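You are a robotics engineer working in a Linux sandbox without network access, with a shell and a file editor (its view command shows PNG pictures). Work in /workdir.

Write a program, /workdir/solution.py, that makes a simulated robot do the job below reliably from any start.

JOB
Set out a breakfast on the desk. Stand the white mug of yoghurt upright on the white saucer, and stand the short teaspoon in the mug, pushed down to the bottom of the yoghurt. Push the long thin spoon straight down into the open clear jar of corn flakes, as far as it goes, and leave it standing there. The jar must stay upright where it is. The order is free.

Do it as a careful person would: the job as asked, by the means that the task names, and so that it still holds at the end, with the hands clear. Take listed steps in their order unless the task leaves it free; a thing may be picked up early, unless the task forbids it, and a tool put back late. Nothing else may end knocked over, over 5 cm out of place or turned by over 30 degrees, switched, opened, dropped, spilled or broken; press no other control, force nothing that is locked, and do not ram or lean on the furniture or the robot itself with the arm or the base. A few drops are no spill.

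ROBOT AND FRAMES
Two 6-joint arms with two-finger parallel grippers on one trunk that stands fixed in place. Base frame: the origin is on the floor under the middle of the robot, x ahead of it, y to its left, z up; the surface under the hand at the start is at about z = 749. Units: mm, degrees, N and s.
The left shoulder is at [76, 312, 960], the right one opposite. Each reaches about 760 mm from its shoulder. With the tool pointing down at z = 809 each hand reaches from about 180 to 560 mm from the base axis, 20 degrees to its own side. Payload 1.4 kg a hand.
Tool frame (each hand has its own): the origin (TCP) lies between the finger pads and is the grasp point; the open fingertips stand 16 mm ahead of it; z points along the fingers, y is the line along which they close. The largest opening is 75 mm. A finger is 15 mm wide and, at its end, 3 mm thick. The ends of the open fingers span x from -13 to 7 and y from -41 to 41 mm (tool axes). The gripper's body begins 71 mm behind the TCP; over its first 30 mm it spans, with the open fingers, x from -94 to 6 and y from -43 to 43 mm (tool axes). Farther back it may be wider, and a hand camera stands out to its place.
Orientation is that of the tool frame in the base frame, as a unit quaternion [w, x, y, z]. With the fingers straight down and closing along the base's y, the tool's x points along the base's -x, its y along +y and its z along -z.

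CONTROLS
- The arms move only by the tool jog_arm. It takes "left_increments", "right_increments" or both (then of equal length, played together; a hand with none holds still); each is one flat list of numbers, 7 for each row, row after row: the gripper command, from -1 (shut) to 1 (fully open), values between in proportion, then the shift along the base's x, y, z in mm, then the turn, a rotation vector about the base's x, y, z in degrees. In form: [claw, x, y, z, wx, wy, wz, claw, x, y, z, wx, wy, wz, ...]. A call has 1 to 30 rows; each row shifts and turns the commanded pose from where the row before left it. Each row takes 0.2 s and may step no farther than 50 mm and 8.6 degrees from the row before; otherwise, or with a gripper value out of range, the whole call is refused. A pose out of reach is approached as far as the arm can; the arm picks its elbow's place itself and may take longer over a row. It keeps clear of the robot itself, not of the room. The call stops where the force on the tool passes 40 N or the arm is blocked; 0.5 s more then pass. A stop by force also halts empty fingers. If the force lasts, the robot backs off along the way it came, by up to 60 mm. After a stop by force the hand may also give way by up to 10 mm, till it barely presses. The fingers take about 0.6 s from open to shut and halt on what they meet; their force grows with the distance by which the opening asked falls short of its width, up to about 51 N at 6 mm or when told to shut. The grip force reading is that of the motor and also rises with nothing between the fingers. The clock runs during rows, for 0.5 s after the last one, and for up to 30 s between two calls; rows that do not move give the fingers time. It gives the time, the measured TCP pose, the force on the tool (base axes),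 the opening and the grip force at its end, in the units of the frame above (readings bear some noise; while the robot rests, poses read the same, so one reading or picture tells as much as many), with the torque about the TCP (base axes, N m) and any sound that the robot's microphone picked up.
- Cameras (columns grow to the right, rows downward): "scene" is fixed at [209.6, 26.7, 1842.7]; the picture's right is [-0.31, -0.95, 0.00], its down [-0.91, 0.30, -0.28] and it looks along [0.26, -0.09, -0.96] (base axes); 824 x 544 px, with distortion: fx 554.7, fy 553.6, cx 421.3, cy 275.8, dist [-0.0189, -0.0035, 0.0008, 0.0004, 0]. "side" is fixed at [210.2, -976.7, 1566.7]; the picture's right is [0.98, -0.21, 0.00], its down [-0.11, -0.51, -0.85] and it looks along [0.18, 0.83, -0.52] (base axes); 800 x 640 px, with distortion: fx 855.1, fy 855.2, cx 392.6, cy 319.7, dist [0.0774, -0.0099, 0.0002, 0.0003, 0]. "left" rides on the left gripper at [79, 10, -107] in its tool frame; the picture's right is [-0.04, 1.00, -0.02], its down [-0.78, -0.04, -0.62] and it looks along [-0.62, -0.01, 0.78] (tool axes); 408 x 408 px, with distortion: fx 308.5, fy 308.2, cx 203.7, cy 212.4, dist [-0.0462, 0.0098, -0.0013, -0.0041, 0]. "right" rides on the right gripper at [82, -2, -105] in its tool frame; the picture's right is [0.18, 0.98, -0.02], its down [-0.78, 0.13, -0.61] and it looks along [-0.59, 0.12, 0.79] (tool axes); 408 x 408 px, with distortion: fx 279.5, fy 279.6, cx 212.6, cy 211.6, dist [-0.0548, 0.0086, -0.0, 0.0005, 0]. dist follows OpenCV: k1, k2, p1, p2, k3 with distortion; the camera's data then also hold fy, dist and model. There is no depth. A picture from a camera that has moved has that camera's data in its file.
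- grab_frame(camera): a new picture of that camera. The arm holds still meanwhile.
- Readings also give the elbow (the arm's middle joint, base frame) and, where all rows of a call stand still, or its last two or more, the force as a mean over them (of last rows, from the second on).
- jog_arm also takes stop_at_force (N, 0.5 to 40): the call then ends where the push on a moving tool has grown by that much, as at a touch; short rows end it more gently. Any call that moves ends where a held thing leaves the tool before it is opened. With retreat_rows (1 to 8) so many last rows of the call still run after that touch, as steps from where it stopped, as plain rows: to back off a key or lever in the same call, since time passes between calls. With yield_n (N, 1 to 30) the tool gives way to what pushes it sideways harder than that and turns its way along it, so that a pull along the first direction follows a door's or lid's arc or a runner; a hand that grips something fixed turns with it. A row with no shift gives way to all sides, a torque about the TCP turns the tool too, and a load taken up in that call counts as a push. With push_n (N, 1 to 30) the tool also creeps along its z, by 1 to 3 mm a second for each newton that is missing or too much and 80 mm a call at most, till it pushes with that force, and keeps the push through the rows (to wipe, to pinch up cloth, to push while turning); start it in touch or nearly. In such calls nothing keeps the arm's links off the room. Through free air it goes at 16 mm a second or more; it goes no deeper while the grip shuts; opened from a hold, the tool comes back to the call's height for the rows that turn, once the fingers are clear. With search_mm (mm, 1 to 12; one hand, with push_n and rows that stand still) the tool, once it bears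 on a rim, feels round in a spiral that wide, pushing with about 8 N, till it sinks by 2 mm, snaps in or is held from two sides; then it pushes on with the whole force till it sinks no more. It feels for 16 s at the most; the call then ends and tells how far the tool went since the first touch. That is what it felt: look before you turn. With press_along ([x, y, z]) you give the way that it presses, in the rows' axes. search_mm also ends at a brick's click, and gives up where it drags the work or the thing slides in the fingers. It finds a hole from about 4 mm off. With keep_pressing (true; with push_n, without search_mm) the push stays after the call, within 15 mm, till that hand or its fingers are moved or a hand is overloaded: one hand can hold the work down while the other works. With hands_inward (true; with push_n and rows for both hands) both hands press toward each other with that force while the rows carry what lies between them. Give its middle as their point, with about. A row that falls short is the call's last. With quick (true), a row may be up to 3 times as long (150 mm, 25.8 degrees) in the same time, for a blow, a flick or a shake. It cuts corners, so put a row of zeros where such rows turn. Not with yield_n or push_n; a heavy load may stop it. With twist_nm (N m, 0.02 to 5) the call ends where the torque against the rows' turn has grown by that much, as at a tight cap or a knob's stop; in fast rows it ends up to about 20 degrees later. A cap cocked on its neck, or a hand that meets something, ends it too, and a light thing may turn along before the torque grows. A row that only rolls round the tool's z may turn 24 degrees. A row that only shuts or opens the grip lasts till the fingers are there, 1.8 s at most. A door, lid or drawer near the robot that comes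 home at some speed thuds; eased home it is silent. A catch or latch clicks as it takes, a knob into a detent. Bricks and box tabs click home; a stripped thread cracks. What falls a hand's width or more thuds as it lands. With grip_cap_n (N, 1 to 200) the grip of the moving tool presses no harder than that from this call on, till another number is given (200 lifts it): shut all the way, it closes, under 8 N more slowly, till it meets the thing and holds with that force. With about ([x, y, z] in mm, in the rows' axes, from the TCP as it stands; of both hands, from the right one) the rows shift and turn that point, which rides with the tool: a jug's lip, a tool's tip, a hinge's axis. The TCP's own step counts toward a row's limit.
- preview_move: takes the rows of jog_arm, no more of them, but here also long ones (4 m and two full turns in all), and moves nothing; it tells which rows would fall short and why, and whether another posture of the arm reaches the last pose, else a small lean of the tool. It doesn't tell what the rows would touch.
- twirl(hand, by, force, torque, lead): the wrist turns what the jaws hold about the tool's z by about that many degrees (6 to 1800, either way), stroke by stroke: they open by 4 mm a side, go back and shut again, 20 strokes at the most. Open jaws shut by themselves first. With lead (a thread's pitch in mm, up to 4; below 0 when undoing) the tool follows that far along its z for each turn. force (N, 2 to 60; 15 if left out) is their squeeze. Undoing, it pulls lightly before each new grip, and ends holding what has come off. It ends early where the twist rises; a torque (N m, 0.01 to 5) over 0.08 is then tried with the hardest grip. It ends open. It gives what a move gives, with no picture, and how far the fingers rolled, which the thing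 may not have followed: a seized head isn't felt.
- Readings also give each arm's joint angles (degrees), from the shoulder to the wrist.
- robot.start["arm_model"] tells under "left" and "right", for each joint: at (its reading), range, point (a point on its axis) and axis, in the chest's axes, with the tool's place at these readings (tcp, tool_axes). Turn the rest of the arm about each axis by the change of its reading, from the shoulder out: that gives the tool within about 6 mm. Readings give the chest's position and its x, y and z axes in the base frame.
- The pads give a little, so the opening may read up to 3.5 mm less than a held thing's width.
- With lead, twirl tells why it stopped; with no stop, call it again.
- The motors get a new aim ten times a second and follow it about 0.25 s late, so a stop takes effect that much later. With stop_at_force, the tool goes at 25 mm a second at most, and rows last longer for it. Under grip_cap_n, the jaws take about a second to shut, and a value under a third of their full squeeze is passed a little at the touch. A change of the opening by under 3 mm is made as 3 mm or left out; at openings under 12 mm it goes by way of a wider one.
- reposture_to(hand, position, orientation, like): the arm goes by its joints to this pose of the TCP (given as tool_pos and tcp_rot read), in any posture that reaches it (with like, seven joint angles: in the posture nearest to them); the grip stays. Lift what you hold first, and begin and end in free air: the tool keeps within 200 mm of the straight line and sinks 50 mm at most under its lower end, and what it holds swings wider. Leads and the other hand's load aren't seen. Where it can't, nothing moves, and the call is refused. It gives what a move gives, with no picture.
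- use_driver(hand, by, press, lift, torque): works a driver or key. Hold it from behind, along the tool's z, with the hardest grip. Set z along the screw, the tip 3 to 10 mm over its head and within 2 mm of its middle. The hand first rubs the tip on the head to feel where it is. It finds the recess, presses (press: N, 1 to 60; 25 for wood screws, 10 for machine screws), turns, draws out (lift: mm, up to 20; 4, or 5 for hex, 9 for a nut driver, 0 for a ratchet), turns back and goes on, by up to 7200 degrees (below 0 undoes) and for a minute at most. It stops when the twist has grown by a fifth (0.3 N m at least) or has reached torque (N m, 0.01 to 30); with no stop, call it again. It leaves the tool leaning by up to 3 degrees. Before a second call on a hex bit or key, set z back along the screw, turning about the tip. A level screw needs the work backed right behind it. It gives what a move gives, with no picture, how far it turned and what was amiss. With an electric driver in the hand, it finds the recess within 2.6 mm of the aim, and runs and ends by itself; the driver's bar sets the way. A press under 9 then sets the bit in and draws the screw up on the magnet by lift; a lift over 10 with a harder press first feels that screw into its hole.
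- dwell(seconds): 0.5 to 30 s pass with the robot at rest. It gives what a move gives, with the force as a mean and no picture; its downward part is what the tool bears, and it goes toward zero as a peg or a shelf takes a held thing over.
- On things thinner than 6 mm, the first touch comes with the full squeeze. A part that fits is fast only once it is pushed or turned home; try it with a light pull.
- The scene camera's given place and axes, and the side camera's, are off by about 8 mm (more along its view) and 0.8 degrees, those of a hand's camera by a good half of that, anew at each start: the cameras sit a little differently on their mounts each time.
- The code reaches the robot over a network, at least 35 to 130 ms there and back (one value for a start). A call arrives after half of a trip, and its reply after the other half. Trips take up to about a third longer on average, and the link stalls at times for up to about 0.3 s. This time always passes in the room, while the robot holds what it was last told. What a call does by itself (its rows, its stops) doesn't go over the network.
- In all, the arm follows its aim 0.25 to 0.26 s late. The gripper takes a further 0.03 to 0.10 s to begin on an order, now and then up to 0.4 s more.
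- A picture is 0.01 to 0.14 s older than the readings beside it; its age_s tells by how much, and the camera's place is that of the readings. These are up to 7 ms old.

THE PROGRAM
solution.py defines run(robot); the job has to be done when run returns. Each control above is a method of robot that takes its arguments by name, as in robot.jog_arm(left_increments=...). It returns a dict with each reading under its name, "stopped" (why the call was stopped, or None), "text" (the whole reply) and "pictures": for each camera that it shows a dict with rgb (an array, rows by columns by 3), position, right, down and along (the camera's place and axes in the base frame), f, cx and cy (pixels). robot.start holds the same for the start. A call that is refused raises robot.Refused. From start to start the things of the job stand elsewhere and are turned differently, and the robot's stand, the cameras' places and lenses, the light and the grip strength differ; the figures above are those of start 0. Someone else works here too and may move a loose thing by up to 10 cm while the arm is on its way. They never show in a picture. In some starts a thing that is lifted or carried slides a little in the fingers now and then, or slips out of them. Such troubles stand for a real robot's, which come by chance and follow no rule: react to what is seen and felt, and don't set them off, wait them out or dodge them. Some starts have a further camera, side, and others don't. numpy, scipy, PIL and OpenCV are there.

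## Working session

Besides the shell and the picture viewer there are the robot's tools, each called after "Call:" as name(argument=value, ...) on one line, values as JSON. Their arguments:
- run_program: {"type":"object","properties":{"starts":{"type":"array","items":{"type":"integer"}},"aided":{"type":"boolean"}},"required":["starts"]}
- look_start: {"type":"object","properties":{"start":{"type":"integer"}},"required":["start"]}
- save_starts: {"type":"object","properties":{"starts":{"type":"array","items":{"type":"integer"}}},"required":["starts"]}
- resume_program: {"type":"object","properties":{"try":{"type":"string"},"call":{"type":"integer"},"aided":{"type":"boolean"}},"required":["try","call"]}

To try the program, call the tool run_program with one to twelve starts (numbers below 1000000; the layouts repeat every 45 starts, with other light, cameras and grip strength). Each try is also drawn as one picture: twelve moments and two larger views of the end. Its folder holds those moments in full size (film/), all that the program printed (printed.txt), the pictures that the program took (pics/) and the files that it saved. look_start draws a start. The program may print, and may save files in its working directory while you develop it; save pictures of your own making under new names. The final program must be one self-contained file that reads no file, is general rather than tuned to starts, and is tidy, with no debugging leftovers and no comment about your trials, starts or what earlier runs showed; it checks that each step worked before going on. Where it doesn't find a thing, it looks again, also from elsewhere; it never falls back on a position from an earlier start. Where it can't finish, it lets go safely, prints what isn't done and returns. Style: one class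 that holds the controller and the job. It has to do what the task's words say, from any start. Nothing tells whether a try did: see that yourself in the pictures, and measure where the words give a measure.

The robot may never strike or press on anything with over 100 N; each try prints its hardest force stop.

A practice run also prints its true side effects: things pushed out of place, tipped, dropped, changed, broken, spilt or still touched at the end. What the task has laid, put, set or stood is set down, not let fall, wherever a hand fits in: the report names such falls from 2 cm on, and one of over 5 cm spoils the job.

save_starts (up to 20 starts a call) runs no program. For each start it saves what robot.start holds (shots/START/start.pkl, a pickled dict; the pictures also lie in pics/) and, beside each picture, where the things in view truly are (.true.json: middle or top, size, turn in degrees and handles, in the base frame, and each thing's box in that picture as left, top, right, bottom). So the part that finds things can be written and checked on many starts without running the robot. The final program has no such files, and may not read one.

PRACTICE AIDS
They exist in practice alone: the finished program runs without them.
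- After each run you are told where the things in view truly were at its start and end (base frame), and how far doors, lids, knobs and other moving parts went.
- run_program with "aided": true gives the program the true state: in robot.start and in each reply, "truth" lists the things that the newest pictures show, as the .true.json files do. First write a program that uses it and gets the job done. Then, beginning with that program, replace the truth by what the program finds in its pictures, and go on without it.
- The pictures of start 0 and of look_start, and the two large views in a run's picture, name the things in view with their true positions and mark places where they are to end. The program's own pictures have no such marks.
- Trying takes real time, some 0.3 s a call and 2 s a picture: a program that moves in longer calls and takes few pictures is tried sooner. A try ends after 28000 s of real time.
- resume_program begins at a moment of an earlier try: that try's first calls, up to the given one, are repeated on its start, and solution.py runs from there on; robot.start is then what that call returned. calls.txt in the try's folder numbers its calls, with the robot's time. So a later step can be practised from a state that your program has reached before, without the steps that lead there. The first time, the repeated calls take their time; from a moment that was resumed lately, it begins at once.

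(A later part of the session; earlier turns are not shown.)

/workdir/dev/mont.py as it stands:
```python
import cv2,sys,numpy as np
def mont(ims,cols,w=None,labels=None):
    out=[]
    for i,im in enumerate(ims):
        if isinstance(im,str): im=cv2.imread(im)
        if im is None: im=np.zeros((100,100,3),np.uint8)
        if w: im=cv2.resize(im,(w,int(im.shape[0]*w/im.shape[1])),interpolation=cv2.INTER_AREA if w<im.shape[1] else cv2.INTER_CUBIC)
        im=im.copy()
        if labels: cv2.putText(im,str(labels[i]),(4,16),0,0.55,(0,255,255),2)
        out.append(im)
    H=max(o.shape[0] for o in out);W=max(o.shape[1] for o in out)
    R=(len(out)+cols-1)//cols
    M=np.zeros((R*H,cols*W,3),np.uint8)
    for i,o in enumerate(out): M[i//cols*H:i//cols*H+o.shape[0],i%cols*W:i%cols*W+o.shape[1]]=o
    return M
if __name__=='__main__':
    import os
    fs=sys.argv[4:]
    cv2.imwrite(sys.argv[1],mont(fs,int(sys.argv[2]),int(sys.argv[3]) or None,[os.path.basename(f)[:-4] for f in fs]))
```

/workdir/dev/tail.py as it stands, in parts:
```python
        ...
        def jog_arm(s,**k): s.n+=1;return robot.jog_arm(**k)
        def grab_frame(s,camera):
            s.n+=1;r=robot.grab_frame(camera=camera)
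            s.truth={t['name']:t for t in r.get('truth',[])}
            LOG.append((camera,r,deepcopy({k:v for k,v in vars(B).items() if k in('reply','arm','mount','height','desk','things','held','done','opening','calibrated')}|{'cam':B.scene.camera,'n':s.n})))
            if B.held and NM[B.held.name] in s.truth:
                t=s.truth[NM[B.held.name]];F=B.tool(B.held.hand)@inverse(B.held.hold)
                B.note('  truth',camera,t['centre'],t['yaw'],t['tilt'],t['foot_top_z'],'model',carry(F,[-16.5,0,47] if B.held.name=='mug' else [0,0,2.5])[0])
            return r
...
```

```bash
cd /workdir && grep -n "plan" runs/010_start2/log.txt runs/010_start13/log.txt; awk '/plan mug/{f=1} f' runs/010_start2/log.txt | cut -c1-220 | tail -45; cat dev/show.py dev/lib.py
```

```text
runs/010_start2/log.txt:3:[3 13s] plan long spoon left 30.0 30.0 [ 0.2 -0.  -1. ] [-84.   0.  18.]
runs/010_start2/log.txt:5:[25 68s] plan long spoon left 30.0 33.0 [ 0.2 -0.  -1. ] [-84.   0.  18.]
runs/010_start2/log.txt:55:[82 145s] plan mug right 30.0 22.0 [-0.5  0.4 -0.8] [-18.6 -28.7  90.8]
runs/010_start2/log.txt:57:[103 199s] plan mug right 30.0 25.0 [-0.6  0.3 -0.8] [-13.4 -31.5  90.8]
runs/010_start2/log.txt:78:    self.deliver(plan)
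runs/010_start13/log.txt:3:[3 11s] plan long spoon right 23.59 23.59 [ 0.2 -0.  -1. ] [-84.   0.  18.]
runs/010_start13/log.txt:5:[24 63s] plan long spoon right 24.5 27.5 [ 0.2 -0.  -1. ] [-84.   0.  18.]
runs/010_start13/log.txt:55:[81 136s] plan mug right 22.67 13.07 [-0.6  0.7 -0.5] [25.2 22.8 90.5]
runs/010_start13/log.txt:77:    self.deliver(plan)
[82 145s] plan mug right 30.0 22.0 [-0.5  0.4 -0.8] [-18.6 -28.7  90.8]
[103 199s] survey 4.7s z 752.4 fan[3.  9.5] saucer[9.3 5.8] lid@[708.8 -48.8 752.4   0. ] mug[11.2  7.5] timer[10.3  4.2] jar[7.4 8.5] teaspoon[7.8 3.8]
[103 199s] plan mug right 30.0 25.0 [-0.6  0.3 -0.8] [-13.4 -31.5  90.8]
[107 215s]    step [-0.1 -1.1  1.7] [ 0.1 -0.2 -0.2] z 132.4 [-5.1, -1.3, -1.1] 46.0
[108 215s] confirm mug scene [-0.1  0.8  0.   0. ] 0.69 0.15
[109 215s] confirm mug right [8.6 7.2 0.  0. ] 0.15 0.53
[110 217s]    step [ 1.8 -1.2  3.6] [-0.2 -0.4  0.2] z 118.4 [4.1, 0.2, 2.5] 46.0
[111 218s]    step [-0.9  1.8 -0.1] [-0.1  0.2  0.3] z 102.6 [-4.7, -1.5, 0.9] 46.0
[112 219s]    step [-0.7  0.7  2.3] [-0.1  0.2  0.2] z 93.0 [3.4, 1.4, 0.0] 46.0
[113 220s]    step [-0.3  0.2 -3.5] [0.  0.  0.2] z 87.3 [3.5, 0.8, 0.8] 46.0
[114 221s]    step [-0.4  0.6 -3. ] [-0.1  0.  -0. ] z 87.7 [8.3, 1.3, 1.3] 46.0
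[115 222s]    step [-0.5  0.4 -0.6] [0.2 0.2 0. ] z 90.1 [-1.3, -1.2, -0.8] 46.0
[117 224s] shut 7.9 59.0
[119 226s]    step [ -2.7  -1.2 -11.4] [-0.1  1.1  0. ] z 94.4 [-13.1, -2.1, -2.4] 7.9
[120 227s]    step [-14.3  -0.1 -22.6] [ 0.2  4.3 -0. ] z 98.1 [0.3, 0.0, -4.4] 7.9
[121 229s]    step [ -5.4   2.1 -14. ] [0.3 1.9 0.2] z 116.8 [-13.4, -3.1, -7.0] 7.9
[122 229s]   truth right [659.0, -240.0, 825.0] -135.0 2 [776.0, 874.0] model [ 689.4 -207.8  824.6]
[123 229s]   truth scene [659.0, -240.0, 825.0] -135.0 2 [776.0, 874.0] model [ 689.4 -207.8  824.6]
[124 231s] Traceback (most recent call last):
  File "solution.py", line 1194, in run
    try: B.run()
         ~~~~~^^
  File "solution.py", line 1164, in run
    self.deliver(plan)
    ~~~~~~~~~~~~^^^^^^
  File "solution.py", line 1113, in deliver
    self.step(hand, pose(part * turn_between(start, end), start[:3, 3] + part * (end - start)[:3, 3]) @ shifted(start, -start[:3, 3]))
    ~~~~~~~~~^^^^^^^^^^^^^^^^^^^^^^^^^^^^^^^^^^^^^^^^^^^^^^^^^^^^^^^^^^^^^^^^^^^^^^^^^^^^^^^^^^^^^^^^^^^^^^^^^^^^^^^^^^^^^^^^^^^^^^^^^
  File "solution.py", line 1054, in step
    self.jog(hand, self.aim[hand] + lack, pace)
    ~~~~~~~~^^^^^^^^^^^^^^^^^^^^^^^^^^^^^^^^^^^
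  File "solution.py", line 1036, in jog
    raise RuntimeError(self.reply["stopped"])
RuntimeError: stopped in row 6 (right hand): the held thing left the tool; the commanded pose is now the measured one

from lib import *
# show.py run cols width call...
d=glob.glob(f'/workdir/runs/{int(sys.argv[1]):03d}_*')
d=[x for x in d if len(d)==1 or x.endswith('start'+os.environ.get('S',''))][0]
L=pickle.load(open(d+'/log.pkl','rb'));W=int(sys.argv[3]);ims=[];lab=[]
by={st['n']:(k,r,st) for k,r,st in L[1:]}
for a in sys.argv[4:]:
    n,*name=a.split(':');n=str(min(by,key=lambda m:abs(m-int(n)-.1)));k,r,st=by[int(n)];p=r['pictures'][k];im=p['rgb'][...,::-1].copy()
    if k in SIDE: im=im[::-1,::-1]
    elif name:
        v=make_view(p);nm={'long':'long spoon'}.get(name[0],name[0]);R=int(name[1]) if len(name)>1 else 100 if k=='scene' else 150
        X=np.array(st['reply'][nm+'_tool_pos'])-50*UP if nm in SIDE else st['things'][nm][:3]+100*UP
        u=project(v,X).astype(int)+400;im=np.pad(im,((400,400),(400,400),(0,0)))[u[1]-R:u[1]+R,u[0]-R:u[0]+R]
    ims.append(im);lab.append(n+' '+k)
cv2.imwrite('/workdir/dev/m1.png',mont(ims,int(sys.argv[2]),W,lab))
import sys,time,pickle,glob,os
sys.path.insert(0,'/workdir/dev')
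import truth as TR
from mont import mont
for f in sorted(glob.glob('/workdir/src/*.py')): exec(compile(open(f).read(),f,'exec'))
cv2.setNumThreads(1)
np.set_printoptions(precision=1,suppress=True,linewidth=170)
NM={'saucer':'saucer','lid':'corn flakes jar cap','mug':'diner mug','timer':'kitchen timer','jar':'corn flakes jar','fan':'desk fan','long spoon':'soda spoon','teaspoon':'teaspoon'}
def tplace(n,d):
    t=d.get(NM[n])
    if t is None: return None
    p=np.array([*t['centre'][:2],t['foot_top_z'][0],t['yaw']])
    if n=='mug': p[:3]=carry(standing(p),[-16.5,0,0])[0]
    if n=='fan': p[:2]=t['handles'][0][:2];p[3]-=90
    return p
def tworld(i):
    d=TR.allthings(i);F=TR.deskframe(d)
    return np.r_[carry(F,[97,0,0])[0],bearing(F[:2,0])],{n:tplace(n,d) for n in NM if NM[n] in d}
```

```bash
cd /workdir && export OMP_NUM_THREADS=1 OPENBLAS_NUM_THREADS=1; ls runs/010_start2 runs/010_start2/film; tail -8 runs/010_start2/calls.txt | cut -c1-400; awk '/plan mug/{f=1} f' runs/010_start13/log.txt | cut -c1-200 | head -22; rm -f dev/m1.png; cd dev; S=2 python3 show.py 10 3 400 109 116 118 122 123:right:120 && ls -la m1.png
```

```text
runs/010_start2:
calls.txt
film
film.png
log.pkl
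log.txt
pics
printed.txt
solution.py

runs/010_start2/film:
00_0s.png
01_24s.png
02_45s.png
03_68s.png
04_83s.png
05_96s.png
06_113s.png
07_130s.png
08_145s.png
09_189s.png
10_215s.png
11_231s.png
117 224.3 s jog_arm
118 224.4 s grab_frame
119 225.6 s jog_arm
120 227.0 s jog_arm
121 228.6 s jog_arm
122 228.7 s grab_frame
123 228.8 s grab_frame
124 231.1 s jog_arm
[81 136s] plan mug right 22.67 13.07 [-0.6  0.7 -0.5] [25.2 22.8 90.5]
[85 151s]    step [ -6.2  -2.5 -24.4] [ 0.1  2.3 -0. ] z 106.1 [-10.8, -0.8, 0.0] 46.0
[86 152s]    step [ 1.3 -0.6  2. ] [-0.3 -0.3  0.1] z 132.5 [8.8, 1.0, -1.8] 46.0
[87 153s]    step [-2.1  0.6 -2.5] [-0.3  0.3  0.3] z 128.0 [10.8, 0.3, -0.7] 46.0
[88 154s]    step [0.8 1.  5.5] [-0.1 -0.8  0.2] z 136.0 [-4.4, -0.4, -1.5] 46.0
[89 154s] confirm mug scene [-0.9  1.3  0.   0. ] 0.89 0.6
[90 154s] confirm mug right [  3.1 -11.2   0.    0. ] 0.05 0.44
[91 156s]    step [ 3.2  0.9 16.7] [ 0.1 -1.4 -0.1] z 131.2 [-13.4, -1.5, 0.4] 46.0
[92 157s]    step [ 0.4 -0.8  1. ] [-0.   0.2 -0.2] z 103.5 [-2.1, -0.3, 1.4] 46.0
[93 158s]    step [ 1.4 -0.8  0. ] [-0.   0.1 -0.2] z 90.5 [4.0, 1.0, 0.5] 46.0
[95 160s] shut 11.5 51.8
[97 161s]    step [  1.   -1.1 -13.1] [-0.2 -0.4 -0. ] z 92.4 [8.7, 0.7, -2.2] 11.5
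[98 163s]    step [-10.6  -1.5 -26.6] [-0.7  3.8 -0.2] z 93.9 [-1.7, 0.4, -4.6] 11.5
[99 164s]    step [-12.6  -4.7 -22.5] [-1.   5.2 -0.5] z 108.0 [-14.7, -1.8, -4.2] 11.5
[100 164s]   truth right [730.0, -185.0, 808.0] -114.0 4 [758.0, 859.0] model [ 741.  -149.8  806.4]
[101 164s]   truth scene [731.0, -185.0, 808.0] -114.0 4 [758.0, 859.0] model [ 741.  -149.8  806.4]
[102 169s]    step [-1.1  0.8 -8.1] [-0.2  1.   0.3] z 103.6 [9.1, 1.0, -6.3] 11.5
[103 171s] Traceback (most recent call last):
  File "solution.py", line 1194, in run
    try: B.run()
         ~~~~~^^
  File "solution.py", line 1164, in run
-rw-r--r-- 1 agent agent 1015049 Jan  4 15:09 m1.png
```

View /workdir/dev/m1.png

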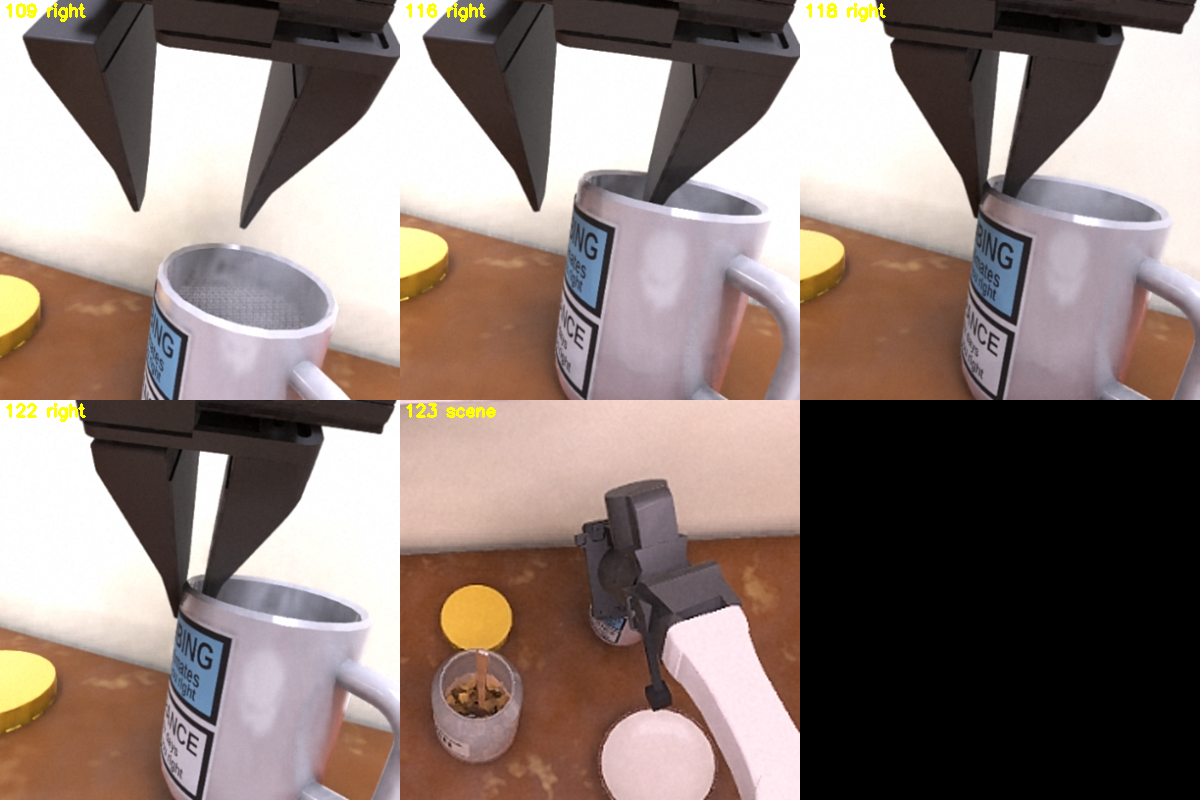

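```bash
cd /workdir && cat > solution.py <<'EOF'
import numpy as np
def run(robot):
    def st(r,tag):
        g=robot.grab_frame(camera='right')
        t=[t for t in g['truth'] if t['name']=='diner mug']
        t=t[0] if t else {}
        print(tag,r['time'],r['right_tool_pos'],r['right_width'],r['right_gripper_force'],r['stopped'],t.get('centre'),t.get('tilt'),t.get('yaw'),t.get('foot_top_z'))
    for k in range(5):
        r=robot.jog_arm(right_increments=[-1,0,0,0,0,0,0]*5);st(r,'rest')
    for k in range(6):
        r=robot.jog_arm(right_increments=[-1,-5,-4,0,0,0,0]*4);st(r,'move')
EOF
```

```text
(no output)
```

Call:
resume_program(try="010_start2", call=121, aided=true)

```text
start 2: the program ran to its end; ended at 246 s after 22 calls; force stops 0; side effects: none; picture: runs/011_start2/film.png
truly, at the start (base frame, mm): diner mug middle [659.0, -238.0, 804.0], turned -142.0 degrees; saucer middle [482.0, -241.0, 768.0], turned 0.0 degrees; teaspoon middle [321.0, -176.0, 759.0], turned -116.0 degrees; soda spoon middle [361.0, 38.0, 759.0], turned 70.0 degrees; corn flakes jar middle [566.0, -34.0, 832.0], turned -168.0 degrees; dial middle [416.0, -411.0, 805.0], turned to 0.0 degrees (shut 0.0, open 355.0); kitchen timer middle [416.0, -411.0, 774.0], turned -64.0 degrees; desk fan speed dial middle [582.0, 259.0, 804.0], turned to 0.0 degrees (shut 0.0, open 120.0); desk fan middle [624.0, 202.0, 956.0], turned -144.0 degrees; desk fan vanes middle [599.0, 236.0, 1022.0], turned to 0.0 degrees (shut 0.0, open 180.0); desk drawer middle [449.0, -85.0, 649.0], slid to 0.0 (shut 0.0, open 300.0); corn flakes jar cap middle [697.0, -53.0, 765.0], turned -158.0 degrees
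truly, at the end (base frame, mm): diner mug middle [645.0, -229.0, 804.0], turned -141.0 degrees; saucer middle [482.0, -241.0, 768.0], turned 0.0 degrees; teaspoon middle [321.0, -176.0, 759.0], turned -116.0 degrees; soda spoon middle [575.0, -40.0, 869.0], turned 154.0 degrees; corn flakes jar middle [566.0, -34.0, 832.0], turned -168.0 degrees; dial middle [416.0, -411.0, 805.0], turned to 0.0 degrees (shut 0.0, open 355.0); kitchen timer middle [416.0, -411.0, 774.0], turned -64.0 degrees; corn flakes jar cap middle [697.0, -53.0, 765.0], turned -158.0 degrees; desk fan vanes middle [599.0, 236.0, 1022.0], turned to 0.0 degrees (shut 0.0, open 180.0); desk drawer middle [449.0, -85.0, 649.0], slid to 0.0 (shut 0.0, open 300.0); desk fan speed dial middle [582.0, 259.0, 804.0], turned to 0.0 degrees (shut 0.0, open 120.0); desk fan middle [624.0, 202.0, 956.0], turned -144.0 degrees
truly, parts that move: dial turns from 0 (shut) to 355 (open) degrees: 0 at the start, 0 to 0 on the way, 0 at the end; desk fan speed dial turns from 0 (shut) to 120 (open) degrees: 0 at the start, 0 to 0 on the way, 0 at the end; desk fan vanes turns from 0 (shut) to 180 (open) degrees: 0 at the start, 0 to 0 on the way, 0 at the end; desk drawer slides from 0 (shut) to 300 (open) mm: 0 at the start, 0 to 0 on the way, 0 at the end; first aid cabinet door turns from 0 (shut) to 105 (open) degrees: 0 at the start, 0 to 0 on the way, 0 at the end; permit file drawer slides from 0 (shut) to 360 (open) mm: 0 at the start, 0 to 0 on the way, 0 at the end
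rest 230.2 [663.6, -192.7, 867.4] 7.9 59.1 None [659.0, -240.0, 825.0] 2 -135.0 [776.0, 873.0]
rest 231.9 [663.6, -192.7, 867.4] 7.9 58.8 None [659.0, -240.0, 825.0] 2 -135.0 [776.0, 873.0]
rest 233.6 [663.6, -192.7, 867.4] 7.9 58.8 None [659.0, -240.0, 825.0] 2 -135.0 [776.0, 873.0]
rest 235.2 [663.6, -192.7, 867.5] 7.9 59.6 None [659.0, -240.0, 825.0] 2 -135.0 [776.0, 873.0]
rest 236.9 [663.6, -192.7, 867.5] 7.9 59.3 None [659.0, -240.0, 825.0] 2 -135.0 [776.0, 873.0]
move 238.8 [665.9, -202.6, 910.1] 0.0 41.1 stopped in row 4 (right hand): the held thing left the tool; the commanded pose is now the measured one [645.0, -229.0, 804.0] 0 -141.0 [757.0, 851.0]
move 240.3 [645.2, -218.0, 904.1] 0.0 40.9 None [645.0, -229.0, 804.0] 0 -141.0 [757.0, 851.0]
move 241.8 [625.6, -234.8, 903.8] 0.0 41.0 None [645.0, -229.0, 804.0] 0 -141.0 [757.0, 851.0]
move 243.3 [605.6, -251.0, 905.1] 0.0 40.6 None [645.0, -229.0, 804.0] 0 -141.0 [757.0, 851.0]
move 244.8 [586.2, -266.8, 904.2] 0.0 40.2 None [645.0, -229.0, 804.0] 0 -141.0 [757.0, 851.0]
move 246.3 [565.7, -283.4, 906.4] 0.0 41.0 None [645.0, -229.0, 804.0] 0 -141.0 [757.0, 851.0]
```

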